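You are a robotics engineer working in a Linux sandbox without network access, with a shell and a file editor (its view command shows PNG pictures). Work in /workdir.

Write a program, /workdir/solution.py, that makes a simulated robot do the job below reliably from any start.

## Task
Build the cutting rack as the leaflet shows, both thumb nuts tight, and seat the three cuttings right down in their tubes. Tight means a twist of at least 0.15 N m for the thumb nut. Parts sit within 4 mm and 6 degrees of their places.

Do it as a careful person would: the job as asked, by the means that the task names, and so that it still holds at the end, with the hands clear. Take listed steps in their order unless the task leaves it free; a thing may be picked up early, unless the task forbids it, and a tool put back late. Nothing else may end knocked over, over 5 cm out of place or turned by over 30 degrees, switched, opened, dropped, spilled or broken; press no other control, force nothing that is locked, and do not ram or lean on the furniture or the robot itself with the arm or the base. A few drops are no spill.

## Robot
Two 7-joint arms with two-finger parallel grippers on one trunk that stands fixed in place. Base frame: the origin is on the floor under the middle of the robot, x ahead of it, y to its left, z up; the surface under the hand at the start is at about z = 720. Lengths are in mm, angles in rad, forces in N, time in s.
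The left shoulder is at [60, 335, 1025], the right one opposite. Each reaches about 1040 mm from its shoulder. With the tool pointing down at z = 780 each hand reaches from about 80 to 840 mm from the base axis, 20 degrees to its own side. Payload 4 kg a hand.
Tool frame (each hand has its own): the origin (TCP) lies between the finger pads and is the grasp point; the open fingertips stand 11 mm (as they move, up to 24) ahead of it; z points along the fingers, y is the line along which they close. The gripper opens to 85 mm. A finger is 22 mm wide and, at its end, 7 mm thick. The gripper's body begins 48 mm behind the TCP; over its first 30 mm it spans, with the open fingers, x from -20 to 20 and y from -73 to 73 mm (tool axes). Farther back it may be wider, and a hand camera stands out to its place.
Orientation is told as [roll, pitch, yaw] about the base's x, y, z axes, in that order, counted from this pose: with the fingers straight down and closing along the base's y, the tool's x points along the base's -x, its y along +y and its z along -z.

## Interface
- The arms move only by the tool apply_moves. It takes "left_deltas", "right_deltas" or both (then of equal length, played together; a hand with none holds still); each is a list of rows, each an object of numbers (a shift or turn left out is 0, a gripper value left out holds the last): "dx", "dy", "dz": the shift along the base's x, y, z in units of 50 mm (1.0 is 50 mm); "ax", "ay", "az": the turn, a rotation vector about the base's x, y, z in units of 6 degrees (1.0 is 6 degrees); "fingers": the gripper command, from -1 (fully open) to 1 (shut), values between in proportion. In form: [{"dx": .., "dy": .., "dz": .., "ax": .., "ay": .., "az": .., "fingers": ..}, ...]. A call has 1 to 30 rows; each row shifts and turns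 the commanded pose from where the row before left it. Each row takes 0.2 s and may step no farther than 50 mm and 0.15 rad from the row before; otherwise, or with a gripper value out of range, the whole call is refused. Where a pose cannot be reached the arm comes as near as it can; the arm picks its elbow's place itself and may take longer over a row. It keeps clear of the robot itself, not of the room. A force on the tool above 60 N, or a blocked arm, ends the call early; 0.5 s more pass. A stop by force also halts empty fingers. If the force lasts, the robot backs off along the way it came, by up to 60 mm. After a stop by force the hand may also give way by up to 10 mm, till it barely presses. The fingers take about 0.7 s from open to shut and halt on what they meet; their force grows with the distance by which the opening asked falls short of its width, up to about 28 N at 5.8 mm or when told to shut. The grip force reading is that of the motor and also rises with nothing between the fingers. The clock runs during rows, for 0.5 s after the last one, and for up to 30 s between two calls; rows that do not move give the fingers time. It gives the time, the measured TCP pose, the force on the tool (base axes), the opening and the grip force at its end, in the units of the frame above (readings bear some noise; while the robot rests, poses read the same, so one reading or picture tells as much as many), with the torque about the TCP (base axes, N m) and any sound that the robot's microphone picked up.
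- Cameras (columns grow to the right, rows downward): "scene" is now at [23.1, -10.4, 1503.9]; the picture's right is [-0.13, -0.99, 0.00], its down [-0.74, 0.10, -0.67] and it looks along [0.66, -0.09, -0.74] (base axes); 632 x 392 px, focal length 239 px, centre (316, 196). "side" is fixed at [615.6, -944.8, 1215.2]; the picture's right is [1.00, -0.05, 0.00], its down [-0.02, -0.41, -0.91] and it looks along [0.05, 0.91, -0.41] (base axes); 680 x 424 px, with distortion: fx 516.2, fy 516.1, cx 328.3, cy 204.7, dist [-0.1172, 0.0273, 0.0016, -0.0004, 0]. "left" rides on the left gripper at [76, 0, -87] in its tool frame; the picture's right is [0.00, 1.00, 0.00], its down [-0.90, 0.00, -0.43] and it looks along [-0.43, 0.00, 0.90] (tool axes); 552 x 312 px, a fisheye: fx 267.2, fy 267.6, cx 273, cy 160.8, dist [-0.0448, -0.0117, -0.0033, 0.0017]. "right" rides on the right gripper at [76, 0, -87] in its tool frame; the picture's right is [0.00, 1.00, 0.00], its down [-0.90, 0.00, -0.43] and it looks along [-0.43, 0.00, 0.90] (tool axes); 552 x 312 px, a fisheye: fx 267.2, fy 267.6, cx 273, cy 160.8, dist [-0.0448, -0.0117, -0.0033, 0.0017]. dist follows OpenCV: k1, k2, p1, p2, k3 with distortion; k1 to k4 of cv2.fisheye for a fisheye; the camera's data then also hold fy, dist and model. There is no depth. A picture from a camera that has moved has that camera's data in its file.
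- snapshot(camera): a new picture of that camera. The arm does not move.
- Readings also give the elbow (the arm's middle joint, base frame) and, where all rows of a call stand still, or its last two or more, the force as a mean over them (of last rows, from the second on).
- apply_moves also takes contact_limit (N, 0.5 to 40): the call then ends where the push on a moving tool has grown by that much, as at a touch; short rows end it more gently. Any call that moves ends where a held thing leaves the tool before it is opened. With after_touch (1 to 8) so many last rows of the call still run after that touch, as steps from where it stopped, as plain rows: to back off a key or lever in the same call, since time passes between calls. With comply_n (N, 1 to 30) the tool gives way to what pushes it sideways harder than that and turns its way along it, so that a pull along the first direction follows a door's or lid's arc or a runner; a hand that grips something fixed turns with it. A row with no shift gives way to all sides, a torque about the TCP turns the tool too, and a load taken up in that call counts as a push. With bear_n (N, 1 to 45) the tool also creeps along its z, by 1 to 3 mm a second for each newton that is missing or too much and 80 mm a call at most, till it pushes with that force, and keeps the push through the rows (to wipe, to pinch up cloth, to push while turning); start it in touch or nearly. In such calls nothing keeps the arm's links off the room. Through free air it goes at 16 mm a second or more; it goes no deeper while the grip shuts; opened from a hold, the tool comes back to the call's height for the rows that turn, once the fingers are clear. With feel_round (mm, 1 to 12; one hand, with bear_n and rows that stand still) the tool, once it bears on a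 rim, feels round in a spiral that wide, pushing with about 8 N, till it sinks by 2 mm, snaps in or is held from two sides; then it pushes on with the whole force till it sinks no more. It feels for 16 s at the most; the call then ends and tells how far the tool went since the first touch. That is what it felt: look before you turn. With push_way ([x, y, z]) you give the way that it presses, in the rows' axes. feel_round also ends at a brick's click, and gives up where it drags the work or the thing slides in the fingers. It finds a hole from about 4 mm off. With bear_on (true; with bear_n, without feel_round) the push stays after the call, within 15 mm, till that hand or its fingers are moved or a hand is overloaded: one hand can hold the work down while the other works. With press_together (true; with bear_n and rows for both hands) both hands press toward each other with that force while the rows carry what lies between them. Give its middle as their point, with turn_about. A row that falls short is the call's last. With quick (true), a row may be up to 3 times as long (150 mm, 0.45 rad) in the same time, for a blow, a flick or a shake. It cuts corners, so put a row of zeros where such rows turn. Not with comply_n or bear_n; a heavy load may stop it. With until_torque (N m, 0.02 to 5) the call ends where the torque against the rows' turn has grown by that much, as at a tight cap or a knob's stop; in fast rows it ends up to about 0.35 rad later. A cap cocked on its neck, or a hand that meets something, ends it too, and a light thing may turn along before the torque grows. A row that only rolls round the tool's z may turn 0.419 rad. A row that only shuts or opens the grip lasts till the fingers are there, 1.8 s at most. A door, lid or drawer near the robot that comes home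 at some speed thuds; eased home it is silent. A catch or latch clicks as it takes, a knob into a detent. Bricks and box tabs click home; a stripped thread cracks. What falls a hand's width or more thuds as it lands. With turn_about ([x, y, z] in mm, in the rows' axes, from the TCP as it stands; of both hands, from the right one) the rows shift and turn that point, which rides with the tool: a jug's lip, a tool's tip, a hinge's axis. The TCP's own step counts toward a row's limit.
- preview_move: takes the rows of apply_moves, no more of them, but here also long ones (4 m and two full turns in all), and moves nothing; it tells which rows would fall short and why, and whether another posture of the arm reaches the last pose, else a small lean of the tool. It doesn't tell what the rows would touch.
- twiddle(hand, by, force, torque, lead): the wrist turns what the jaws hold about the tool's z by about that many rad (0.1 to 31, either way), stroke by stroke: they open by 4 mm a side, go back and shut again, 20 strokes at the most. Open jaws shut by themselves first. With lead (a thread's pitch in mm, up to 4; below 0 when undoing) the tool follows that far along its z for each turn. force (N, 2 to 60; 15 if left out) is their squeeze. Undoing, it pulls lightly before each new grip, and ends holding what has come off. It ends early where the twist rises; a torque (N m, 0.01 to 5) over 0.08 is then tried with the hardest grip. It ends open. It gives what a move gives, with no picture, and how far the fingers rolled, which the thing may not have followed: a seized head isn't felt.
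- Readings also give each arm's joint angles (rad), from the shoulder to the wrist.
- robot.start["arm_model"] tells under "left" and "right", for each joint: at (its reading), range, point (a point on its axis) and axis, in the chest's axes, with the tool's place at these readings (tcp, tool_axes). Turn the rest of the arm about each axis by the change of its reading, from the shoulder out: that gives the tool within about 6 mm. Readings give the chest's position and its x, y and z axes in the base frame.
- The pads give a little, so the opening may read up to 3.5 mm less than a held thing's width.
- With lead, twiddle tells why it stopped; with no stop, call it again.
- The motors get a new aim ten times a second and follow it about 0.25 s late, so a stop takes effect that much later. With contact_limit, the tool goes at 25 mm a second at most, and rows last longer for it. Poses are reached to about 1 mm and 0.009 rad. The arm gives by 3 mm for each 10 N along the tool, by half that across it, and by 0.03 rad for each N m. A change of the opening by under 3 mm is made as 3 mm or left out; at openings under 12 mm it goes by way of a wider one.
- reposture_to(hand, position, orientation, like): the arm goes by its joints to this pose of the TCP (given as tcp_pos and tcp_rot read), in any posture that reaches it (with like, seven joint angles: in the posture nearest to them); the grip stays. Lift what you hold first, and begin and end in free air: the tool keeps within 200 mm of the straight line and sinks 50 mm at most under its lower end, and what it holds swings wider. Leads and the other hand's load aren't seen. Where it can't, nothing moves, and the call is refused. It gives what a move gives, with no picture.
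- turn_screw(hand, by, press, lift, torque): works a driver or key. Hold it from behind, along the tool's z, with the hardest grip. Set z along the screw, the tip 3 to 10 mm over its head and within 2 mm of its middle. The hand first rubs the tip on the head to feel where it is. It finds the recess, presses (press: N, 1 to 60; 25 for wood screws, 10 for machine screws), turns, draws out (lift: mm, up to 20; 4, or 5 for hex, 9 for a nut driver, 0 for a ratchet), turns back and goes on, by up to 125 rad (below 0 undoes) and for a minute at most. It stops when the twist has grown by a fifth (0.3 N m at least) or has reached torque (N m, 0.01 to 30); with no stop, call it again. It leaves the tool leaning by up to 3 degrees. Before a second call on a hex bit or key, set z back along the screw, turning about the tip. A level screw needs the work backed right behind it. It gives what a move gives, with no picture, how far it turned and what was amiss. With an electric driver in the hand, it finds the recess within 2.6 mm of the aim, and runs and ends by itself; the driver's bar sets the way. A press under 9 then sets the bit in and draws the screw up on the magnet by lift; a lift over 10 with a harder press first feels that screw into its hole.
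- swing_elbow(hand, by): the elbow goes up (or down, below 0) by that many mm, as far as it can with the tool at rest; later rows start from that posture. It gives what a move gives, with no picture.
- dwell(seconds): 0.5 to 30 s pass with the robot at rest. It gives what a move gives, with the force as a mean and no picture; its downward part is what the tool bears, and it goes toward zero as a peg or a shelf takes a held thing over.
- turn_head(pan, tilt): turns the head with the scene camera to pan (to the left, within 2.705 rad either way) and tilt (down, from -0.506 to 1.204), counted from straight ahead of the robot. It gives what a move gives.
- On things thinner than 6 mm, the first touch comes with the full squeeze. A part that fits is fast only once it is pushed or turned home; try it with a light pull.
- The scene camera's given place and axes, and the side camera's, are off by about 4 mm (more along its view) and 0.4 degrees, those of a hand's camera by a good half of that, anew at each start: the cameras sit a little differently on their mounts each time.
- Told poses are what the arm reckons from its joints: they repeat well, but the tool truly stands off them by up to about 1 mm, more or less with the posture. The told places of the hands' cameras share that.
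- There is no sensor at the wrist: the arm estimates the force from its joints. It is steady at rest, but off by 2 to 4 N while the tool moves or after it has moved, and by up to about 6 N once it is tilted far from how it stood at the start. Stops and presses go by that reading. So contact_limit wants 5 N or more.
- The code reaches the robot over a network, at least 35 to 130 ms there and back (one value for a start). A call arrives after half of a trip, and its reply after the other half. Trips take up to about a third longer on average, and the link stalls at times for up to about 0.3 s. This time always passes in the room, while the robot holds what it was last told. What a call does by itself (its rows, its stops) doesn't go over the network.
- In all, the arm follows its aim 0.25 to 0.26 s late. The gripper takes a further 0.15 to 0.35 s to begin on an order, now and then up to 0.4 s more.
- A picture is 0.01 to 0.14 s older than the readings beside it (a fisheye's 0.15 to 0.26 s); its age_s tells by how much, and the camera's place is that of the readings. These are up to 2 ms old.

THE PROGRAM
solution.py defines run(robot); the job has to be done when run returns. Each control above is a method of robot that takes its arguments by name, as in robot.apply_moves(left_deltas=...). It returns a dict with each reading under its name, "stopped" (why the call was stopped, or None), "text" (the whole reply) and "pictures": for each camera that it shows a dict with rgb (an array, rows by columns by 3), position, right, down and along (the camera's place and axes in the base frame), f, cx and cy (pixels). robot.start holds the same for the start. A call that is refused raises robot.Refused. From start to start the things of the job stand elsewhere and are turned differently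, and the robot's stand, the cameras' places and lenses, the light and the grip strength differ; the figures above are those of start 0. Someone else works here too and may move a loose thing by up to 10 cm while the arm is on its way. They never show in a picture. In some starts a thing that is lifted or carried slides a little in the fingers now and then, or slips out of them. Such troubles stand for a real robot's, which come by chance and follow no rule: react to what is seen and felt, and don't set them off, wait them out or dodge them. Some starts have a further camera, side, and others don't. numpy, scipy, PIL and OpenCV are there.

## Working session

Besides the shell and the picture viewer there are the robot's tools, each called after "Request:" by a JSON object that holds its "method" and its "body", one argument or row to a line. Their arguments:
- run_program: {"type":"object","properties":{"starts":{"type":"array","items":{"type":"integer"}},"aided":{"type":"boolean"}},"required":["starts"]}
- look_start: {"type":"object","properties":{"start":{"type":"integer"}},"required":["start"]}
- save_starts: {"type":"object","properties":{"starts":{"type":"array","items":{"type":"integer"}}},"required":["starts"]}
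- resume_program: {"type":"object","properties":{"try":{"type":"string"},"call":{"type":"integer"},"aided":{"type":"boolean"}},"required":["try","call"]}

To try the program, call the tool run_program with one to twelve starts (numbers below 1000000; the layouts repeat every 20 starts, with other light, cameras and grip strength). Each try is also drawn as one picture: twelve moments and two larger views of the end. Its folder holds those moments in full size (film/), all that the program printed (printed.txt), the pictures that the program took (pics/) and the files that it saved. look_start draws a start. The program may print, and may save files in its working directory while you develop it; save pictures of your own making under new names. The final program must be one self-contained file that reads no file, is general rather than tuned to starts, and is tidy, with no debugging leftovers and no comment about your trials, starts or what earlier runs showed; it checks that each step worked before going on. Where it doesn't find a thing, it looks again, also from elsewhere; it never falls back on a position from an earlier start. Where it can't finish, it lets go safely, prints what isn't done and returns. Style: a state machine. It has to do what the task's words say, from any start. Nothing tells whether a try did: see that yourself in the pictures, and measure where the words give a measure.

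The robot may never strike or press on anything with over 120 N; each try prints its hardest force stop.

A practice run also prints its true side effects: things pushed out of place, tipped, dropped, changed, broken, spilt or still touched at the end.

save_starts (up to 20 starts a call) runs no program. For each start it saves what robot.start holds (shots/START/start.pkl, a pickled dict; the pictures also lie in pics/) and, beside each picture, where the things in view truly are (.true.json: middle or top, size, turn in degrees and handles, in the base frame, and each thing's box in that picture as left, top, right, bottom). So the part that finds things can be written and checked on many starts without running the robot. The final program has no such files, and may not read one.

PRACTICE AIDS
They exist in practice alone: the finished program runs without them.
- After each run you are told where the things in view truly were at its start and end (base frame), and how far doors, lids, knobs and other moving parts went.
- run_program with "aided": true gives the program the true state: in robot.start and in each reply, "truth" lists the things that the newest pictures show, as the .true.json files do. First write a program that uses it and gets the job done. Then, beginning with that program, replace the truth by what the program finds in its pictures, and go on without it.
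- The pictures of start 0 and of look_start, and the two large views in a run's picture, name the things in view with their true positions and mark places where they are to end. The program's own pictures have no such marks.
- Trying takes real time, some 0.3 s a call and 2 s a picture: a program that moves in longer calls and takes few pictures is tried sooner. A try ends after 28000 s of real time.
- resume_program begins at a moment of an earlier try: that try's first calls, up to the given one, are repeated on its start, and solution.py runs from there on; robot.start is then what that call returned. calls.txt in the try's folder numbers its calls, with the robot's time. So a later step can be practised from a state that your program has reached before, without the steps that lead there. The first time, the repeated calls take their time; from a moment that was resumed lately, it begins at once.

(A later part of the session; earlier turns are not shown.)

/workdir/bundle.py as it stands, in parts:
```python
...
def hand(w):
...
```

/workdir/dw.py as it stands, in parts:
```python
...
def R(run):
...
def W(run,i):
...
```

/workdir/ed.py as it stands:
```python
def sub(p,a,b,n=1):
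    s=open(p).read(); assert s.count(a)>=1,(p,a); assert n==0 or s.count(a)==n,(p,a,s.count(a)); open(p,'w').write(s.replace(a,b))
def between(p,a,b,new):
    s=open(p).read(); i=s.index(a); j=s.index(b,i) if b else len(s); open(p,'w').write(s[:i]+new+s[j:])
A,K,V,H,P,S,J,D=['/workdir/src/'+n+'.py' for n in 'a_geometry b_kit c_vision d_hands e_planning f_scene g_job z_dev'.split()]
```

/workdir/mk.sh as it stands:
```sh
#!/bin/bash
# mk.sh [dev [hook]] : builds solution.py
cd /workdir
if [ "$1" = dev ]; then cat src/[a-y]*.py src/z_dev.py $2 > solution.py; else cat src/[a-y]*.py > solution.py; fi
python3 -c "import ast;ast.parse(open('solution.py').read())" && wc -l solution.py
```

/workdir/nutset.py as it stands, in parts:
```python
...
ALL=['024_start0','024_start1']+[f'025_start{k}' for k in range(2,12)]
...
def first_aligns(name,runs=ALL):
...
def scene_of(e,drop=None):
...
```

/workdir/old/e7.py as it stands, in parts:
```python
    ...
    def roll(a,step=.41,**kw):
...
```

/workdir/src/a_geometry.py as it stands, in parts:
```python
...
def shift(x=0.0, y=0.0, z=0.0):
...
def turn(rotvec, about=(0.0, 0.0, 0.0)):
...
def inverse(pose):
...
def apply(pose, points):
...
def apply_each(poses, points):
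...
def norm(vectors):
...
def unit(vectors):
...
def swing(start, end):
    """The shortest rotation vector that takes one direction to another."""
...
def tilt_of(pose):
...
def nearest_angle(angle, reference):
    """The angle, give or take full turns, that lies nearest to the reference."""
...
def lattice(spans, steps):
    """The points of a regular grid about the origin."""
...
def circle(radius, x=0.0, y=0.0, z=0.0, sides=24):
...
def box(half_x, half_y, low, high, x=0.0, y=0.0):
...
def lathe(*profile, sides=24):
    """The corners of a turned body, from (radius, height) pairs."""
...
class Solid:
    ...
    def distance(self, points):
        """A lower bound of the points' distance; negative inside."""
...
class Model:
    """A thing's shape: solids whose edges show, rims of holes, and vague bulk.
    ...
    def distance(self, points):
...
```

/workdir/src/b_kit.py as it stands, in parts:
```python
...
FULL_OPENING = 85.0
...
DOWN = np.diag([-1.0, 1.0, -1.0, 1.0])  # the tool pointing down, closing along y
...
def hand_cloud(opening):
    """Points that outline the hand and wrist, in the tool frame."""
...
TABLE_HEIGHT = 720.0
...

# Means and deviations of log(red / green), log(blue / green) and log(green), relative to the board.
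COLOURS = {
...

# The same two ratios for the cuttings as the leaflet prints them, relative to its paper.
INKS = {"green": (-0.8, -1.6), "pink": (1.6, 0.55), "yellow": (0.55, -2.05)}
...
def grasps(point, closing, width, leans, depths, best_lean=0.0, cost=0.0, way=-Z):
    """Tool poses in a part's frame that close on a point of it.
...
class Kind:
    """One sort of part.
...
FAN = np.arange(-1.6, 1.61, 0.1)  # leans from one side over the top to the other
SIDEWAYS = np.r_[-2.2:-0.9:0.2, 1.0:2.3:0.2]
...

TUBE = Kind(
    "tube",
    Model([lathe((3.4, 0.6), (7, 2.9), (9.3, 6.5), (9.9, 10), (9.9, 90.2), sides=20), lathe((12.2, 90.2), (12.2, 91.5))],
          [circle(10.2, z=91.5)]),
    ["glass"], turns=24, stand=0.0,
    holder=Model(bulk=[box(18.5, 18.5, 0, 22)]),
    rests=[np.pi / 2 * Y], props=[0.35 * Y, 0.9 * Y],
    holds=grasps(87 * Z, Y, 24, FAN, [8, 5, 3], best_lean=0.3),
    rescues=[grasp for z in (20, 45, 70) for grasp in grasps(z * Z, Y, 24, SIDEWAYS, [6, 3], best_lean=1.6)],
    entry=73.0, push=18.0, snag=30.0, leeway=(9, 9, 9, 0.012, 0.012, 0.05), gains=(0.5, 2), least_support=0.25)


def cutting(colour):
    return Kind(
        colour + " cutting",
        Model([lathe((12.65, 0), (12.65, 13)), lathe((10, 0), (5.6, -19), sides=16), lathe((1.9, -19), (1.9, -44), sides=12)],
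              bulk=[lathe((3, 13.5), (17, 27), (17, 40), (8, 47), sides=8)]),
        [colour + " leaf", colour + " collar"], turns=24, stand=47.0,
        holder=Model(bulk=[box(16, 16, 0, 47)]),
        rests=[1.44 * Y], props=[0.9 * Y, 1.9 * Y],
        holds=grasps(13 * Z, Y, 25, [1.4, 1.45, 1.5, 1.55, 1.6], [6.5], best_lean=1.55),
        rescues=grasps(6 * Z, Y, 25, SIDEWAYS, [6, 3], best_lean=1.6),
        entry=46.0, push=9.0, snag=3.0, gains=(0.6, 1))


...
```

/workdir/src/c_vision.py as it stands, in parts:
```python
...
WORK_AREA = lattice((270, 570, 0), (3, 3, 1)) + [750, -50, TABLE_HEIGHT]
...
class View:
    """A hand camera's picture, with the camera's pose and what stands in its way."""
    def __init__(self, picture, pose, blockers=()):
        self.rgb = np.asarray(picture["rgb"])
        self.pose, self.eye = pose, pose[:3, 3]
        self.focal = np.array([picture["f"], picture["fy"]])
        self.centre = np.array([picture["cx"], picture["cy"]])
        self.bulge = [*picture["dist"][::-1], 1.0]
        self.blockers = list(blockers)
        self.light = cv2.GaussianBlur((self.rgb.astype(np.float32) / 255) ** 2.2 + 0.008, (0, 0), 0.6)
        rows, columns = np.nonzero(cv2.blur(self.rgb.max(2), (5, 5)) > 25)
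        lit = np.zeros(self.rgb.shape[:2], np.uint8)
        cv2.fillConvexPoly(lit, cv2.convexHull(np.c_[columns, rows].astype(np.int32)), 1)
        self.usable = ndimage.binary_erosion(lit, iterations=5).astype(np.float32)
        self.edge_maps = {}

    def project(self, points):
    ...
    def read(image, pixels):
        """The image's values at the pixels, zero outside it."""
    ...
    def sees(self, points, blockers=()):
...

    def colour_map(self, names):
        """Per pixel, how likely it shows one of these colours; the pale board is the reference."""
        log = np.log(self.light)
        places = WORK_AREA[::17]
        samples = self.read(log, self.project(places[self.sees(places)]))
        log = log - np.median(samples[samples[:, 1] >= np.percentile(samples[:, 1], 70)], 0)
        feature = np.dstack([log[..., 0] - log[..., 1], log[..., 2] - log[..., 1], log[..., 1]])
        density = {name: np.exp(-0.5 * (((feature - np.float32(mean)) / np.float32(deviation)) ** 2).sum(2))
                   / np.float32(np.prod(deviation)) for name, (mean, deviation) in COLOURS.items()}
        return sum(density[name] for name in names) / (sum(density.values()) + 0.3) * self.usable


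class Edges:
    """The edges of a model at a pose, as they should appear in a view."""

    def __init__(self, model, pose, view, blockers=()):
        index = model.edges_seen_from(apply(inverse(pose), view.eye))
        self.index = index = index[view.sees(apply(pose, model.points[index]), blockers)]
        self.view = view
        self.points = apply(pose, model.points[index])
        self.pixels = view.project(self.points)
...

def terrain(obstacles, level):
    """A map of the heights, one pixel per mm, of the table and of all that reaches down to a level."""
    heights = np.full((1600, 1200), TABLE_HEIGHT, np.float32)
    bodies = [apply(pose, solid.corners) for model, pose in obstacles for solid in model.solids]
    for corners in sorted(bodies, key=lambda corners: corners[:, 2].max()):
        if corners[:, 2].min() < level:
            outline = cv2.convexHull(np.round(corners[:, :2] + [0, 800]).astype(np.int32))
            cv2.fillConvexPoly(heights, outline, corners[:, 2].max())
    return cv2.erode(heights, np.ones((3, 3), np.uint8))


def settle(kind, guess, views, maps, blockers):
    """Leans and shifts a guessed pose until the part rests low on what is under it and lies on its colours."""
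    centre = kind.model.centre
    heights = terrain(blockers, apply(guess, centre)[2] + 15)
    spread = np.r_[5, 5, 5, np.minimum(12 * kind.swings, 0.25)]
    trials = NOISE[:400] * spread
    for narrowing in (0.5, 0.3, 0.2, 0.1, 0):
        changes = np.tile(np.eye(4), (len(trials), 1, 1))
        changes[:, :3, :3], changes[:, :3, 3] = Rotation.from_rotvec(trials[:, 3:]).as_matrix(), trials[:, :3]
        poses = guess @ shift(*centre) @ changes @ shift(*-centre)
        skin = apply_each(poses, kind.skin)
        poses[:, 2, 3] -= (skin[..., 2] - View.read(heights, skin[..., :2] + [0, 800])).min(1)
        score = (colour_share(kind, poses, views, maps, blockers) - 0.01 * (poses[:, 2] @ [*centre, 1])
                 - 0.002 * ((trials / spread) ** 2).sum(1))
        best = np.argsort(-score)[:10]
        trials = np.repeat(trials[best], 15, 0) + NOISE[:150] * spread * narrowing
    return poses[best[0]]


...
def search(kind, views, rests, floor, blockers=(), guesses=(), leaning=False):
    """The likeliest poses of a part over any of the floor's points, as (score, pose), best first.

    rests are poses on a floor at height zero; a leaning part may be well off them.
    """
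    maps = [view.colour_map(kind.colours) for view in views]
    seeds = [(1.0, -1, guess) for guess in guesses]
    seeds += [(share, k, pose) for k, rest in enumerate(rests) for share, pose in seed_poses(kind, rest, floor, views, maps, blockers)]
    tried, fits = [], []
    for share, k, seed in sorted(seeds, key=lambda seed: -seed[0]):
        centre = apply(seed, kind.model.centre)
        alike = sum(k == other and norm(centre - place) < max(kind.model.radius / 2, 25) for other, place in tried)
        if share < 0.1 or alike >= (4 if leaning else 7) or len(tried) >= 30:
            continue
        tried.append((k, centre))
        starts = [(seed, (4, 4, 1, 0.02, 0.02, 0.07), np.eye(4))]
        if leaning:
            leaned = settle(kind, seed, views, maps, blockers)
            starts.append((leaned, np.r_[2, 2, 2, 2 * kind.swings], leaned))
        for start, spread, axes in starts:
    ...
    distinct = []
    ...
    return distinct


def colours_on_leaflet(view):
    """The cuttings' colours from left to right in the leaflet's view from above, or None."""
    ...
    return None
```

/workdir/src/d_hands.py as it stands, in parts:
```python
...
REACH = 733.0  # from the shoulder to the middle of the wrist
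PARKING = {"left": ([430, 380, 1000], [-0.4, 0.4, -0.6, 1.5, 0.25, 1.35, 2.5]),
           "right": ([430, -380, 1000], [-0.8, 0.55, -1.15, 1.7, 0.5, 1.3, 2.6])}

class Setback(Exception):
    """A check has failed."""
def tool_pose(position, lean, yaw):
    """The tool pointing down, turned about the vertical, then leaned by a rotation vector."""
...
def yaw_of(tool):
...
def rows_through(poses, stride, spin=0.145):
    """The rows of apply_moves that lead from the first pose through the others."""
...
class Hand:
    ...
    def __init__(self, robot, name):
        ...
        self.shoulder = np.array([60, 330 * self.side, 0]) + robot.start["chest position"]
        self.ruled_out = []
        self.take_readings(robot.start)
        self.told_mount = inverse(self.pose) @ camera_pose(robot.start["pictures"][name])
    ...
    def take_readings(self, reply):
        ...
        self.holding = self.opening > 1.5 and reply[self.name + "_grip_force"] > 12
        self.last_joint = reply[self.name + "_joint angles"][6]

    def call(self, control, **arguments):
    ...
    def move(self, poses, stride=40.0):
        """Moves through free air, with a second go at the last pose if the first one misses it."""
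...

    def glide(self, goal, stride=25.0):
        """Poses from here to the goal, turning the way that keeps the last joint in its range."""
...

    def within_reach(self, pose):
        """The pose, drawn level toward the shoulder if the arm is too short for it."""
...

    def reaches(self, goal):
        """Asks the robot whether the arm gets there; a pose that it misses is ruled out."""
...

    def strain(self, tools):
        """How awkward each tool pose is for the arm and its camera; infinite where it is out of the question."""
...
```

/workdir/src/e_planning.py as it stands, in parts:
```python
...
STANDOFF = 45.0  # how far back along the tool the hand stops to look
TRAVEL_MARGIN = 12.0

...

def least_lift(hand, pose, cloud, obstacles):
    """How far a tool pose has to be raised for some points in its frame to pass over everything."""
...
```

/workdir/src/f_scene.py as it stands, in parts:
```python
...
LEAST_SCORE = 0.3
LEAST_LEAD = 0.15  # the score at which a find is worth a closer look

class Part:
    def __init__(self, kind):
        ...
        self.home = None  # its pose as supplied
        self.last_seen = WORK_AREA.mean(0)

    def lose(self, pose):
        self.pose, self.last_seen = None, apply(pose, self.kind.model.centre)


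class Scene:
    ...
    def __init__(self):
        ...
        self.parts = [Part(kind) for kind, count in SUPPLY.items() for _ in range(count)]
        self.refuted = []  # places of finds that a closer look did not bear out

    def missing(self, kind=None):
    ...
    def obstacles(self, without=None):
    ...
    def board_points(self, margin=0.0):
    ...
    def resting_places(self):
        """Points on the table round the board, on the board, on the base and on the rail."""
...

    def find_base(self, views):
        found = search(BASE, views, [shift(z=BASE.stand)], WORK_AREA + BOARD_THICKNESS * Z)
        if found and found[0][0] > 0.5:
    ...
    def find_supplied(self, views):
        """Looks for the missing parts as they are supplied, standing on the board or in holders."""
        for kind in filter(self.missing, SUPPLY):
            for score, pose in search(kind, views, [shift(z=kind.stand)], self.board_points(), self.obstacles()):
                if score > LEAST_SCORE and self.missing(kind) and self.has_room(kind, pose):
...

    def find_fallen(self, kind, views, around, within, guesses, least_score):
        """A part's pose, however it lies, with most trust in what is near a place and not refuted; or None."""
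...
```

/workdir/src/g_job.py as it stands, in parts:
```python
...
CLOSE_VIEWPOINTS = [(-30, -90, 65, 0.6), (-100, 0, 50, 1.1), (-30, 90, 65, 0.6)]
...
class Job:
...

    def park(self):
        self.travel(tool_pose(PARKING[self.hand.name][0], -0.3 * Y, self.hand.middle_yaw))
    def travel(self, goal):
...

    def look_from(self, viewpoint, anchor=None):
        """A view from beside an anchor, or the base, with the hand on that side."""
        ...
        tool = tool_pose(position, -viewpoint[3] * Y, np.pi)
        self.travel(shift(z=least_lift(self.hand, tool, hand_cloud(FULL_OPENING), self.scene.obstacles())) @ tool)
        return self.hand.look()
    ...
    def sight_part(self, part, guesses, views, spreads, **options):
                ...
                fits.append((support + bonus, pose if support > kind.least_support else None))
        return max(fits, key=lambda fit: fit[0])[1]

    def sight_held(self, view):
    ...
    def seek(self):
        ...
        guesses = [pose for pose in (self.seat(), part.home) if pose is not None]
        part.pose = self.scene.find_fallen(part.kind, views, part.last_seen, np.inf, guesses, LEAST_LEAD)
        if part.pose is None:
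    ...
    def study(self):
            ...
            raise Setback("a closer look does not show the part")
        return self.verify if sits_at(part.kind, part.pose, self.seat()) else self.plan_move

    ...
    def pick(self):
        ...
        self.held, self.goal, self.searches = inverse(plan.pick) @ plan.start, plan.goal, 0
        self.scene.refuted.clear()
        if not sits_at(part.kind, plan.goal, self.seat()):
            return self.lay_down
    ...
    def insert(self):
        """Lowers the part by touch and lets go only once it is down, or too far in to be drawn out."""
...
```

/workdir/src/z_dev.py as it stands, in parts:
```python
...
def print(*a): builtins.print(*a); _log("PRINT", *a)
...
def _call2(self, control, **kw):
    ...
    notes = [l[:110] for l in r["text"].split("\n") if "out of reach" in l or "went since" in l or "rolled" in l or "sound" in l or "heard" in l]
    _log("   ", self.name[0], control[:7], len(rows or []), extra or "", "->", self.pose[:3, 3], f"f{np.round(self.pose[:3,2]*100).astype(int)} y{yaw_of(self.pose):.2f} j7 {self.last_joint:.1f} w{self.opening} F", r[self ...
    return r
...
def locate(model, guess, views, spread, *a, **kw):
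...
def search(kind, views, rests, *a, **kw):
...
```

```bash
cd /workdir; cat > /tmp/tm.py <<'EOF'
import sys; sys.path.insert(0,'/workdir')
from nutset import *
top=lathe((12.2, 90.2), (12.2, 91.5)); ring=[circle(10.2, z=91.5)]
M={'old':TUBE.model,
 'flat':Model([lathe((8.5,2),(9.9,3.5),(9.9,90.2),sides=20),top],ring),
 'flat+foot':Model([lathe((9.9,1.5),(9.9,90.2),sides=20),top,lathe((11,0),(12,1.5))],ring),
 'outer':Model([lathe((10.5,0),(12,1.5),(12,91.5))],ring),
 'mid':Model([lathe((9,0.5),(10.5,2),(10.5,90.2),sides=20),top],ring)}
cases={}
for run in ALL+['028_start0','028_start1']:
    r=R(run)
    for i,e in enumerate(r):
        if e['tag'] in('approach','align','insert','verify') and e['fits'] and any(f[0]=='tube' for f in e['fits']) and not(run=='028_start0' and 85<i):
            f=[f for f in e['fits'] if f[0]=='tube'][0]
            if tilt_of(f[2])<.2 and f[3]>.3: cases.setdefault(e['tag'],[]).append((run,i,f))
for tag,cs in cases.items():
    res={k:[] for k in M}
    for run,i,f in cs[::2]:
        v=W(run,i); e=v.e; s=scene_of(e); me=min([p for p in s.parts if p.kind is TUBE and p.pose is not None],key=lambda p:norm((p.pose-f[1])[:3,3]))
        bl=s.obstacles(me) if tag in('approach','verify') else [o for o in s.obstacles() if o[0] is not TUBE.model]
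        kw=dict(axes=e['tool'],pivot=apply(e['tool'],15*Z)) if tag in('align','insert') else {}
        for k,m in M.items():
            p,su=locate(m,f[1],[v],f[4],bl,TUBE.gains,**kw); c=apply(p,46*Z); t=min([t for t in e['truth'] if 'rooting' in t['name']],key=lambda t:norm(c-t['centre']))
            res[k].append(np.r_[su,c-t['centre'],np.degrees(tilt_of(p))])
    for k,x in res.items(): x=np.array(x); print(f'{tag:9s}{k:10s}',len(x),'min',x[:,0].min().round(2),'mean',x.mean(0),'sd',x.std(0))
for run,ids,c,ang,tilt in (('028_start0',(82,83,84),(829,-83,744),116+90,90),('028_start0',(85,),(829,-83,744),116+90,90),('028_start0',(86,),(620,-60,744),91,90),('028_start1',(124,125,126),(719,-146,849),-90,44),('028_start0',(69,70,71),(711,-141,866),0,0)):
    vs=[W(run,i) for i in ids]; s=scene_of(vs[0].e); bl=[o for o in s.obstacles() if o[0] is not TUBE.model]
    for k,m in M.items():
        out=[]
        for fl in (0,np.pi):
            g=shift(*c)@turn(np.radians(ang)*Z)@turn((np.radians(tilt)+fl)*Y)@shift(z=-46)
            p,su=locate(m,g,vs,[2,2,2,.04,.04,.04],bl,TUBE.gains); out.append(f'{su:.2f} {apply(p,46*Z)-c}')
        print(run[-1],ids,k,*out)
EOF
time python3 /tmp/tm.py
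```

```text
approach old        14 min 0.31 mean [0.84 0.54 4.17 1.64 1.48] sd [ 0.16  0.64 17.05  5.    0.84]
approach flat       14 min 0.32 mean [0.84 0.54 4.17 1.65 1.48] sd [ 0.16  0.64 17.05  5.03  0.84]
approach flat+foot  14 min 0.32 mean [0.84 0.66 4.22 1.64 1.43] sd [ 0.16  0.84 17.22  5.    0.79]
approach outer      14 min 0.33 mean [0.83 0.65 4.25 2.57 1.43] sd [ 0.15  0.82 17.22  4.8   0.78]
approach mid        14 min 0.32 mean [0.84 0.55 4.17 1.63 1.48] sd [ 0.16  0.64 17.05  4.97  0.84]
align    old        19 min 0.76 mean [ 0.82  0.28  0.03 -0.68  1.21] sd [0.02 0.98 0.78 0.41 1.09]
align    flat       19 min 0.76 mean [ 0.81  0.39  0.06 -0.66  1.41] sd [0.03 1.14 0.9  0.46 1.23]
align    flat+foot  19 min 0.74 mean [ 0.8   0.37 -0.05 -0.56  1.91] sd [0.03 1.57 1.15 0.44 1.31]
align    outer      19 min 0.81 mean [0.86 0.58 0.19 0.65 0.95] sd [0.03 0.92 0.67 0.4  0.71]
align    mid        19 min 0.76 mean [ 0.81  0.45  0.09 -0.63  1.57] sd [0.02 0.96 0.86 0.43 1.05]
insert   old        12 min 0.8 mean [ 0.83  0.61  0.26 -0.69  1.88] sd [0.02 0.8  0.91 0.34 1.66]
insert   flat       12 min 0.8 mean [ 0.83  0.61  0.26 -0.69  1.88] sd [0.02 0.8  0.91 0.34 1.66]
insert   flat+foot  12 min 0.8 mean [ 0.83  0.61  0.26 -0.69  1.88] sd [0.02 0.8  0.91 0.34 1.66]
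insert   outer      12 min 0.86 mean [ 0.88 -0.74 -0.6   0.47  2.7 ] sd [0.02 1.17 1.06 0.39 2.05]
insert   mid        12 min 0.8 mean [ 0.83  0.61  0.26 -0.69  1.88] sd [0.02 0.8  0.91 0.34 1.66]
verify   old        10 min 0.7 mean [0.81 0.48 0.13 0.78 0.48] sd [0.06 0.27 0.7  0.65 0.21]
verify   flat       10 min 0.7 mean [0.81 0.48 0.13 0.78 0.48] sd [0.06 0.27 0.7  0.66 0.21]
verify   flat+foot  10 min 0.7 mean [0.81 0.48 0.13 0.78 0.48] sd [0.06 0.27 0.7  0.65 0.21]
verify   outer      10 min 0.68 mean [0.81 0.42 0.13 1.83 0.46] sd [0.06 0.24 0.7  0.48 0.23]
verify   mid        10 min 0.7 mean [0.81 0.48 0.13 0.79 0.48] sd [0.06 0.27 0.7  0.66 0.21]
0 (82, 83, 84) old 0.62 [0.26 0.1  1.98] 0.61 [-0.61 -0.95  0.55]
0 (82, 83, 84) flat 0.61 [ 0.61 -0.4   0.54] 0.59 [-1.14 -1.19  0.57]
0 (82, 83, 84) flat+foot 0.60 [ 0.28 -0.48  0.55] 0.60 [ 0.11 -0.57  0.62]
0 (82, 83, 84) outer 0.59 [-0.03  1.61 -1.14] 0.57 [-1.05  1.25 -0.94]
0 (82, 83, 84) mid 0.55 [ 0.91 -0.68 -0.26] 0.54 [-0.48 -1.31 -0.24]
0 (85,) old 0.69 [0.14 0.36 1.24] 0.67 [-0.14  0.3   1.79]
0 (85,) flat 0.69 [1.53 1.07 1.67] 0.65 [-1.53 -0.45  2.83]
0 (85,) flat+foot 0.69 [0.05 0.39 1.07] 0.69 [0.24 0.49 1.44]
0 (85,) outer 0.67 [0.34 0.22 1.23] 0.70 [-0.53 -0.21  1.11]
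0 (85,) mid 0.64 [ 0.05  0.13 -2.32] 0.61 [-1.05 -0.4  -0.08]
0 (86,) old 0.61 [ 0.53 -0.69 -0.57] 0.44 [0.42 1.62 0.64]
0 (86,) flat 0.50 [ 0.43 -0.98 -0.13] 0.46 [0.21 1.61 1.36]
0 (86,) flat+foot 0.54 [ 0.35  1.25 -0.29] 0.48 [ 0.57  2.16 -0.74]
0 (86,) outer 0.49 [ 0.03  0.8  -0.39] 0.42 [-2.69 -0.9   1.14]
0 (86,) mid 0.50 [ 0.64 -1.34  0.53] 0.47 [0.88 1.12 0.96]
1 (124, 125, 126) old 0.65 [-1.1   0.89  0.79] 0.60 [-1.12  0.34  1.54]
1 (124, 125, 126) flat 0.65 [-1.12  0.88  0.77] 0.58 [-0.87 -0.89  2.46]
1 (124, 125, 126) flat+foot 0.63 [-1.09  0.78  0.78] 0.60 [-1.    0.74  0.48]
1 (124, 125, 126) outer 0.59 [ 0.14 -0.02 -0.8 ] 0.60 [ 0.42 -0.7  -1.9 ]
1 (124, 125, 126) mid 0.64 [-1.53  1.14  1.17] 0.58 [-1.43  0.52  1.26]
0 (69, 70, 71) old 0.72 [ 0.57 -0.11  0.7 ] 0.57 [-0.5  -0.25  6.88]
0 (69, 70, 71) flat 0.71 [0.17 0.96 0.71] 0.59 [ 0.4  -0.39  3.44]
0 (69, 70, 71) flat+foot 0.71 [ 0.77 -0.33  0.74] 0.69 [ 0.74 -0.41  1.71]
0 (69, 70, 71) outer 0.73 [-0.38 -0.22  0.42] 0.69 [ 0.61 -0.25  1.56]
0 (69, 70, 71) mid 0.72 [0.37 0.33 0.69] 0.58 [0.24 0.58 1.27]
real	0m11.368s
user	0m19.673s
sys	0m0.403s
```

```bash
cd /workdir; cat > /tmp/gl.py <<'EOF'
import sys; sys.path.insert(0,'/workdir')
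from nutset import *
m=Model([lathe((10.5,0),(12,1.5),(12,92))],[circle(10.2, z=92)])
def gleam(pose,views,blockers,mode=0,d=2.2):
    rings=apply(pose,circle(11.1,z=92,sides=48)+lattice((1,1,3),(1,1,.75))[:,None])
    total=0;count=0
    for view in views:
        seen=view.sees(apply(pose,circle(11.1,z=92,sides=48)),blockers)
        pixels=view.project(rings)
        across=unit(np.roll(pixels,1,1)-np.roll(pixels,-1,1))[...,::-1]*[1,-1]*max(2.5,d*view.focal[0]/norm(rings[0,0]-view.eye))
        L=np.log(view.light); img=[L[...,2],L[...,2]-0.5*L[...,0],L[...,2]-L[...,0]][mode]
        a,b,c=(view.read(img,pixels+s*across)[:,seen] for s in(-1,0,1))
        total=total+np.clip(b-np.maximum(a,c),-.15,.3).sum(1); count+=seen.sum()
    return total.max()/max(count,20)
FL=turn(np.pi*X,46*Z)
for run,ids,c,ang,tilt in (('028_start0',(82,83,84),(829,-83,744),116+90,90),('028_start0',(82,),(829,-83,744),116+90,90),('028_start0',(83,),(829,-83,744),116+90,90),('028_start0',(84,),(829,-83,744),116+90,90),('028_start0',(85,),(829,-83,744),116+90,90),('028_start0',(86,),(620,-60,744),-89+180,90),('028_start1',(124,125,126),(719,-146,849),-90,44),('028_start0',(69,70,71),(711,-141,866),0,0),('028_start0',(87,),(702,-28,891),0,180),('028_start0',(88,),(723,-29,889),0,180),('028_start0',(78,79,80),(829,-83,744),206,90)):
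    vs=[W(run,i) for i in ids]; s=scene_of(vs[0].e); bl=[o for o in s.obstacles() if o[0] is not TUBE.model]
    g=shift(*c)@turn(np.radians(ang)*Z)@turn((np.radians(tilt))*Y)@shift(z=-46)
    p,su=locate(m,g,vs,[2,2,2,.04,.04,.04],bl,TUBE.gains)
    print(run[-1],ids,*[np.array([gleam(q,vs,bl,mode) for q in(p,p@FL)]) for mode in(0,1,2)])
x=[]
for run,i in first_aligns('tube'):
    v=W(run,i); p=v.e['fits'][0][2]; x.append([gleam(p,[v],[],mode) for mode in(0,1,2)])
x=np.array(x); print(len(x),x.min(0),np.median(x,0))
EOF
time python3 /tmp/gl.py
```

```text
0 (82, 83, 84) [ 0.02 -0.06] [ 0.   -0.05] [-0.03 -0.05]
0 (82,) [-0.06 -0.03] [-0.05 -0.02] [-0.02 -0.01]
0 (83,) [ 0.05 -0.03] [ 0.02 -0.04] [-0.02 -0.06]
0 (84,) [-0.02 -0.03] [ 0.   -0.03] [ 0.   -0.03]
0 (85,) [ 0.22 -0.08] [ 0.13 -0.05] [-0.04 -0.03]
0 (86,) [-0.07 -0.07] [-0.06 -0.05] [-0.05 -0.04]
1 (124, 125, 126) [-0.01  0.  ] [0.01 0.  ] [ 0.01 -0.01]
0 (69, 70, 71) [0.24 0.  ] [0.28 0.  ] [0.29 0.  ]
0 (87,) [ 0.01 -0.05] [-0.01 -0.06] [-0.04 -0.05]
0 (88,) [ 0.05 -0.01] [ 0.04 -0.03] [ 0.03 -0.06]
0 (78, 79, 80) [-0.06 -0.  ] [-0.05 -0.02] [-0.05 -0.04]
20 [0.23 0.24 0.24] [0.3  0.3  0.26]
real	0m4.720s
user	0m6.009s
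sys	0m0.195s
```

```bash
cd /workdir; cat > /tmp/e1.py <<'EOF'
from ed import *
# colours
between(K,'# Means and deviations','# The same two ratios','''# Means and deviations of log(red / green), log(blue / green) and log(green), relative to the lit board.
COLOURS = {
    "board": ((-0.02, 0.01, -0.55), (0.06, 0.06, 0.5)),
    "bleached board": ((-0.22, 0.14, -0.18), (0.13, 0.09, 0.15)),
    "table": ((0.18, -0.09, -0.95), (0.07, 0.07, 0.33)),
    "dark wood": ((0.38, 0.12, -1.8), (0.14, 0.16, 0.65)),
    "oak": ((0.6, -0.43, -2.2), (0.14, 0.17, 0.6)),
    "lit oak": ((0.32, -0.3, -0.75), (0.08, 0.13, 0.25)),
    "brass": ((0.18, -0.85, -1.2), (0.16, 0.26, 0.75)),
    "glint": ((-0.38, 0.6, 0.05), (0.15, 0.25, 0.27)),
    "glass": ((-0.36, 0.13, -1.15), (0.14, 0.16, 0.38)),
    "lit glass": ((-0.58, 0.36, -0.68), (0.1, 0.12, 0.25)),
    "green leaf": ((-0.72, -1.0, -1.3), (0.13, 0.32, 0.75)),
    "green collar": ((-1.33, -1.2, -1.95), (0.24, 0.28, 0.5)),
    "pink leaf": ((0.53, 0.59, -1.85), (0.19, 0.16, 0.75)),
    "pink collar": ((1.28, 1.14, -2.65), (0.2, 0.2, 0.5)),
    "yellow leaf": ((-0.18, -1.3, -1.3), (0.14, 0.45, 0.75)),
    "yellow collar": ((0.12, -1.92, -1.4), (0.11, 0.4, 0.55)),
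}

''')
between(K,'TUBE = Kind(','def cutting','''TUBE = Kind(
    "tube",
    Model([lathe((10.5, 0), (12, 1.5), (12, 92))], [circle(10.2, z=92)]),
    ["glass", "lit glass"], turns=24, stand=0.0,
    holder=Model(bulk=[box(18.5, 18.5, 0, 22)]),
    rests=[np.pi / 2 * Y], props=[0 * Z, 0.35 * Y, 0.9 * Y],
    holds=grasps(87 * Z, Y, 24, FAN, [8, 5, 3], best_lean=0.3),
    rescues=[grasp for z in (20, 45, 70) for grasp in grasps(z * Z, Y, 24, SIDEWAYS, [6, 3], best_lean=1.6)],
    entry=73.0, push=18.0, snag=30.0, leeway=(9, 9, 9, 0.012, 0.012, 0.05), gains=(0.5, 2), least_support=0.25)
MOUTH = circle(11.1, z=92, sides=48)  # the pale ring at a tube's open end
END_FOR_END = turn(np.pi * X, 46 * Z)


''')
between(V,'    def colour_map(self, names):','class Edges','''    def classify(self, board, blockers=()):
        """Works out how likely each pixel shows each colour.

        Points on the pale board are the reference: its hue is taken where it is not overexposed.
        """
        log = np.log(self.light)
        samples = self.read(log, self.project(board[self.sees(board + Z, blockers)]))
        if len(samples) < 30:
            samples = log.reshape(-1, 3)
        mid_tones = samples[np.argsort(np.abs(samples[:, 0] + 0.5))[:len(samples) // 8]]
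        log = log - np.median(mid_tones - mid_tones[:, 2:], 0) - np.percentile(samples[:, 2], 85)
        feature = np.dstack([log[..., 0] - log[..., 1], log[..., 2] - log[..., 1], log[..., 1]])
        density = {name: np.exp(-0.5 * (((feature - np.float32(mean)) / np.float32(deviation)) ** 2).sum(2))
                   / np.float32(np.prod(deviation)) for name, (mean, deviation) in COLOURS.items()}
        scale = self.usable / (sum(density.values()) + 0.3)
        self.colours = {name: image * scale for name, image in density.items()}


''')
sub(V,'        self.edge_maps = {}\n','        self.edge_maps, self.colours = {}, {}\n')
sub(V,'    maps = [view.colour_map(kind.colours) for view in views]','    maps = [sum(view.colours[name] for name in kind.colours) for view in views]')
sub(V,'def colours_on_leaflet','''def mouth_evidence(pose, view, blockers):
    """How much a view speaks for a tube's mouth being where a pose has it; negative if against."""
    rings = apply(pose, MOUTH + lattice((1, 1, 3), (1, 1, 0.75))[:, None])
    sight, pixels = view.eye - rings.mean((0, 1)), view.project(rings)
    across = unit(np.roll(pixels, 1, 1) - np.roll(pixels, -1, 1))[..., ::-1] * [1, -1]
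    across *= max(2.5, 2.2 * view.focal[0] / norm(sight))
    seen = view.sees(apply(pose, MOUTH), blockers)
    inner, ring, outer = (view.read(np.log(view.light[..., 2]), pixels + side * across)[:, seen] for side in (-1, 0, 1))
    gleam = np.clip(ring - np.maximum(inner, outer), -0.15, 0.3).sum(1).max() / max(seen.sum(), 20)
    return max(gleam, 0.03) - 0.13 * (unit(sight) @ pose[:3, 2] > 0.45 and seen.mean() > 0.4)


def colours_on_leaflet''')
# terrain shared by settling and routing
between(V,'def terrain','def settle','''def terrain(obstacles, level=np.inf):
    """A map of the heights, one pixel per mm, of the table and of all that reaches down to a level."""
    heights = np.full((1600, 1200), TABLE_HEIGHT, np.float32)
    bodies = [apply(pose, solid.corners) for model, pose in obstacles for solid in model.solids]
    for corners in sorted(bodies, key=lambda corners: corners[:, 2].max()):
        if corners[:, 2].min() < level:
            outline = cv2.convexHull(np.round(corners[:, :2] + [0, 800]).astype(np.int32))
            cv2.fillConvexPoly(heights, outline, corners[:, 2].max())
    return heights


def height_above(heights, points):
    """How far the lowest of some points is above a map of heights."""
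    return (points[..., 2] - View.read(heights, points[..., :2] + [0, 800])).min(-1)


''')
sub(V,"    heights = terrain(blockers, apply(guess, centre)[2] + 15)","    heights = ndimage.minimum_filter(terrain(blockers, apply(guess, centre)[2] + 15), 3)")
sub(V,"""        skin = apply_each(poses, kind.skin)
        poses[:, 2, 3] -= (skin[..., 2] - View.read(heights, skin[..., :2] + [0, 800])).min(1)
""","""        poses[:, 2, 3] -= height_above(heights, apply_each(poses, kind.skin))
""")
between(P,'def least_lift',None,'''def least_lifts(hand, poses, cloud, obstacles):
    """How far each tool pose has to be raised for some points in its frame to pass over everything."""
    heights = ndimage.maximum_filter(terrain(obstacles), 2 * TRAVEL_MARGIN + 1) + TRAVEL_MARGIN
    lifts = np.zeros(len(poses))
    for _ in range(3):
        raised = np.array([hand.within_reach(shift(z=lift) @ pose) for pose, lift in zip(poses, lifts)])
        lifts += np.maximum(-height_above(heights, apply_each(raised, cloud)), 0)
    return lifts


def route(hand, goal, load, obstacles):
    """Poses from the hand to the goal that rise over whatever is in the way.

    load holds points of what is carried, in the tool frame.
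    """
    cloud, poses = np.r_[hand_cloud(round(hand.opening)), load], hand.glide([goal])
    lifts = ndimage.maximum_filter1d(least_lifts(hand, poses, cloud, obstacles), 3)
    lifts = np.minimum(np.maximum.accumulate(lifts), np.maximum.accumulate(lifts[::-1])[::-1])
    return [hand.within_reach(shift(z=lift) @ pose) for pose, lift in zip(poses + [goal], [*lifts, 0])]
''')
sub(P,'TRAVEL_MARGIN = 12.0','TRAVEL_MARGIN = 12')
sub(J,"self.travel(shift(z=least_lift(self.hand, tool, hand_cloud(FULL_OPENING), self.scene.obstacles())) @ tool)","lift, = least_lifts(self.hand, [tool], hand_cloud(FULL_OPENING), self.scene.obstacles())\n        self.travel(shift(z=lift) @ tool)")
# scene
sub(S,"""    def find_base(self, views):
""","""    def classify(self, views):
        for view in views:
            view.classify((self.board_points(-0.5) if self.fixtures else WORK_AREA)[::3], self.obstacles()[1:])

    def find_base(self, views):
        self.classify(views)
""")
sub(S,'''or in holders."""
''','''or in holders."""
        self.classify(views)
''')
between(S,'    def find_fallen',None,'''    def find_fallen(self, kind, views, around, within, guesses):
        """The poses in which a part may lie near a place, as (score, pose), best first."""
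        self.classify(views)
        places = self.resting_places()
        places = places[norm((places - around)[:, :2]) < within]
        finds = search(kind, views, kind.rests + kind.props, places, self.obstacles(), guesses, leaning=True)
        return [(score, pose) for score, pose in finds if self.has_room(kind, pose)]

    def has_room(self, kind, pose):
        """Whether a pose keeps off the known parts, but for what goes through their holes."""
        return all((part.kind.model.distance(apply(inverse(part.pose) @ pose, kind.inside)) < 0).mean()
                   < (0.05 if part.kind is kind else 0.5) for part in self.parts if part.pose is not None)
''')
sub(S,"        self.refuted = []  # places of finds that a closer look did not bear out\n","")
sub(S,"        self.last_seen = WORK_AREA.mean(0)\n","        self.last_seen = WORK_AREA.mean(0)\n        self.strayed = False\n        self.false_leads = []  # places where a closer look did not find it\n")
sub(S,"        self.pose, self.last_seen = None, apply(pose, self.kind.model.centre)\n",'''        self.pose, self.last_seen, self.strayed = None, apply(pose, self.kind.model.centre), True

    def promise(self, find):
        """A find's score, with more trust in what is near where the part was lost and has not misled before."""
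        score, centre = find[0], apply(find[1], self.kind.model.centre)
        doubts = sum(norm(centre - place) < 20 for place in self.false_leads)
        return score * 0.7 ** doubts * np.exp(-norm((centre - self.last_seen)[:2]) / 600)
''')
sub(S,'LEAST_LEAD = 0.15  # the score at which a find is worth a closer look','LEAST_PROMISE = 0.12  # from here on a find is worth a closer look')
between(J,'        part.pose = self.scene.find_fallen(part.kind, views, part.last_seen','        return self.verify if sits_at','''        finds = self.scene.find_fallen(part.kind, views, part.last_seen, np.inf, guesses)
        if max(map(part.promise, finds), default=0) < LEAST_PROMISE:
            raise Setback("the part is not in sight")
        part.pose = max(finds, key=part.promise)[1]
        return self.study

    def study(self):
        """Makes out from close by how a part lies."""
        part, lead = self.part, self.part.pose
        centre = apply(lead, part.kind.model.centre)
        views = [self.look_from(point, centre) for point in CLOSE_VIEWPOINTS]
        part.pose = None
        finds = self.scene.find_fallen(part.kind, views, centre, part.kind.model.radius / 2 + 20, [lead])
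        if not finds or finds[0][0] < LEAST_SCORE:
            part.false_leads.append(centre)
            raise Setback("a closer look does not show the part")
        part.pose, part.false_leads = finds[0][1], []
''')
sub(J,"        self.scene.refuted.clear()\n","")
sub(J,"""        return max(fits, key=lambda fit: fit[0])[1]
""","""        pose = max(fits, key=lambda fit: fit[0])[1]
        if pose is not None and kind is TUBE and part.strayed:
            for_it, against = (mouth_evidence(way, views[0], blockers) for way in (pose, pose @ END_FOR_END))
            if against > for_it + 0.05:
                return pose @ END_FOR_END
        return pose
""")
# posture
between(H,'PARKING = ','class Setback','''PARKING_PLACE = np.array([430, 380, 1000])  # of the left hand; the right one's is mirrored
PARKING_JOINTS = {"left": [-0.4, 0.4, -0.6, 1.5, 0.25, 1.35, 0], "right": [-0.8, 0.55, -1.15, 1.7, 0.5, 1.3, 0]}


''')
sub(H,"        self.ruled_out = []\n","        self.parking = tool_pose(PARKING_PLACE * [1, self.side, 1], -0.3 * Y, self.middle_yaw)\n        self.ruled_out = []\n")
sub(H,'''        self.last_joint = reply[self.name + "_joint angles"][6]''','''        self.joints = np.array(reply[self.name + "_joint angles"])''')
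between(H,'    def park(self):','    def look','''    def is_parked(self):
        return np.abs(self.joints - PARKING_JOINTS[self.name]).max() < 0.3

    def park(self):
        """Goes by the joints to the parking pose, which also undoes any drift of the arm's posture."""
        angles = Rotation.from_matrix((self.parking @ DOWN)[:3, :3]).as_euler("xyz")
        self.call("reposture_to", hand=self.name, position=self.parking[:3, 3].tolist(),
                  orientation=angles.tolist(), like=PARKING_JOINTS[self.name])

''')
between(H,'    def glide','    def within_reach','''    def glide(self, goals, stride=25.0):
        """Poses from here through the goals, turning the way that keeps the last joint in its range."""
        nears = [self.middle_yaw - self.side * self.joints[6]] + [self.middle_yaw] * len(goals)
        stops = [np.r_[pose[:3, 3], swing(-Z, pose[:3, 2]), nearest_angle(yaw_of(pose), near)]
                 for pose, near in zip([self.pose, *goals], nears)]
        poses = []
        for start, end in zip(stops, stops[1:]):
            change = end - start
            count = int(max(norm(change[:3]), 175 * (norm(change[3:6]) + abs(change[6]))) / stride) + 1
            poses += [tool_pose(values[:3], values[3:6], values[6]) for values in np.linspace(start, end, count + 1)]
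        return poses

''')
between(H,'    def reaches','    def strain','''    def reaches(self, *goals):
        """Asks the robot whether the arm gets through these poses."""
        rows = rows_through([self.within_reach(pose) for pose in self.glide(goals, stride=100)], 200, spin=1)
        return "every row is in reach" in self.robot.preview_move(**{self.name + "_deltas": rows})["text"]

''')
EOF
python3 /tmp/e1.py; cat > hook_x.py <<'EOF'


def dev_hook(job, robot):
    def show(tag, h): print(tag, np.round(h.joints, 2).tolist())
    def prev(h, *goals):
        rows = rows_through([h.within_reach(pose) for pose in h.glide(goals, stride=100)], 200, spin=1)
        print("   ", len(rows), robot.preview_move(**{h.name + "_deltas": rows})["text"][:420].replace("\n", " | "))
    def T(p, f, y): return tool_pose(p, swing(-Z, unit(np.array(f, float))), y)
    for h in job.hands:
        h.park(); show("park", h)
    r, l = job.hands
    prev(l, T([644.9, 21.8, 754.7], [59, -48, -65], 2.5)); prev(l, T([620.6, -43.9, 759.3], [2, -67, -75], 1.6)); prev(l, T([620.6, -43.9, 759.3], [2, -67, -75], 4.7))
    prev(r, T([620.6, -73, 759.3], [2, 67, -75], -1.6));  prev(r, T([620.6, -73, 759.3], [2, 67, -75], -4.7))
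    prev(r, T([602.5, 157, 760.9], [33, 19, -92], -2.7), T([711, -166, 855], [38, 10, -92], -2.9))
    for k in range(2):
        for p, lean in (([588, -325, 962], .6), ([588, -75, 962], .6), ([775, -167, 850], .6), ([705, -77, 850], 1.1), ([775, 13, 850], .6), ([678, -405, 942], .5), ([678, 35, 942], .5), ([530, -405, 902], .7), ([530, 35, 902], .7)):
            try: r.move(r.glide([tool_pose(p, -lean * Y, np.pi)]))
            except Setback as s: print(s)
            show(str(p), r)
        r.move(r.glide([r.parking])); show("back", r)
    r.park(); show("park", r)
    job.run = lambda: None
EOF
sed -i 's/j7 {self.last_joint:.1f}/j{np.round(self.joints[[0,2,4,5,6]],1)}/' src/z_dev.py; ./mk.sh dev hook_x.py
```

```text
1793 solution.py
```

Request:
{"method": "run_program", "body": {
  "starts": [1],
  "aided": true
}}

```text
start 1: the program ran to its end; ended at 95 s after 29 calls; force stops 0; side effects: none; picture: runs/029_start1/film.png
truly, at the start (base frame, mm): rack upright middle [703.0, 235.0, 777.0], turned -90.0 degrees; rack upright middle [703.0, 160.0, 777.0], turned -90.0 degrees; tube rail middle [848.0, -75.0, 749.0], turned -90.0 degrees; rooting tube middle [698.0, -290.0, 778.0], turned -90.0 degrees; rooting tube middle [698.0, -359.0, 778.0], turned -90.0 degrees; rooting tube middle [698.0, -428.0, 778.0], turned -90.0 degrees; ivy cutting middle [612.0, -363.0, 779.0], turned -90.0 degrees; nerve plant cutting middle [613.0, -432.0, 775.0], turned -90.0 degrees; peperomia cutting middle [615.0, -296.0, 780.0], turned -90.0 degrees; thumb nut middle [608.0, 235.0, 739.0], turned -90.0 degrees; thumb nut middle [608.0, 160.0, 739.0], turned -90.0 degrees; cutting rack base middle [718.0, -75.0, 742.0], turned -90.0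 degrees; cutting rack board middle [728.0, -75.0, 749.0], turned -90.0 degrees
truly, at the end (base frame, mm): rack upright middle [703.0, 235.0, 777.0], turned -90.0 degrees; rack upright middle [703.0, 160.0, 777.0], turned -90.0 degrees; tube rail middle [848.0, -75.0, 749.0], turned -90.0 degrees; rooting tube middle [698.0, -290.0, 778.0], turned -90.0 degrees; rooting tube middle [698.0, -359.0, 778.0], turned -90.0 degrees; rooting tube middle [698.0, -428.0, 778.0], turned -90.0 degrees; ivy cutting middle [612.0, -363.0, 779.0], turned -90.0 degrees; nerve plant cutting middle [613.0, -432.0, 775.0], turned -90.0 degrees; peperomia cutting middle [615.0, -296.0, 780.0], turned -90.0 degrees; thumb nut middle [608.0, 235.0, 739.0], turned -90.0 degrees; thumb nut middle [608.0, 160.0, 739.0], turned -90.0 degrees
park [-1.27, 0.1, -1.15, 2.02, 0.07, 0.78, 0.63]
park [-0.96, 0.05, -0.81, 2.03, -0.01, 0.78, 0.72]
    5 every row is in reach
    6 every row is in reach
    6 every row is in reach
    5 every row is in reach
    6 every row is in reach
    12 every row is in reach
[588, -325, 962] [-0.37, 0.34, -0.48, 2.0, 0.64, 0.29, -0.61]
[588, -75, 962] [0.46, 0.46, -0.24, 1.75, 0.88, 0.61, -1.31]
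[775, -167, 850] [0.15, 0.88, -0.27, 1.38, 0.9, 0.46, -1.0]
[705, -77, 850] [1.29, 1.31, 1.2, 1.88, 0.37, -0.47, -1.57]
[775, 13, 850] [0.54, 1.02, -0.05, 1.0, 0.58, 0.67, -0.94]
[678, -405, 942] [-0.47, 0.59, -0.48, 1.61, 0.41, 0.52, -0.19]
[678, 35, 942] [0.58, 0.8, -0.17, 1.12, 0.56, 0.89, -0.96]
[530, -405, 902] [0.18, 0.38, 0.59, 2.35, 1.08, -0.46, -0.88]
[530, 35, 902] [1.46, 0.73, 0.83, 1.81, 0.08, 0.32, -0.98]
back [0.52, -0.01, 0.71, 2.08, -0.08, 0.77, 0.78]
[588, -325, 962] [0.45, 0.31, 0.56, 2.03, -0.68, 0.31, 0.64]
[588, -75, 962] [1.28, 0.61, 1.01, 1.78, -0.5, 0.48, -0.12]
[775, -167, 850] [0.6, 0.91, 0.59, 1.4, -0.69, 0.4, 0.22]
[705, -77, 850] [0.79, 0.92, 0.29, 1.86, -0.7, -0.66, 0.05]
[775, 13, 850] [0.95, 1.18, 1.03, 1.04, -0.89, 0.76, -0.11]
[678, -405, 942] [0.34, 0.62, 0.79, 1.65, -0.93, 0.7, 0.89]
[678, 35, 942] [1.11, 0.98, 1.08, 1.14, -0.73, 0.96, -0.2]
[530, -405, 902] [-0.77, 0.43, -0.63, 2.33, -0.33, -0.24, 0.61]
[530, 35, 902] [0.66, 0.66, -0.41, 1.78, -1.79, -0.81, 1.16]
back [-1.4, 0.55, -1.73, 2.03, -2.39, -1.01, 3.06]
park [-1.46, 0.27, -1.51, 2.03, 0.38, 0.82, 0.32]
```

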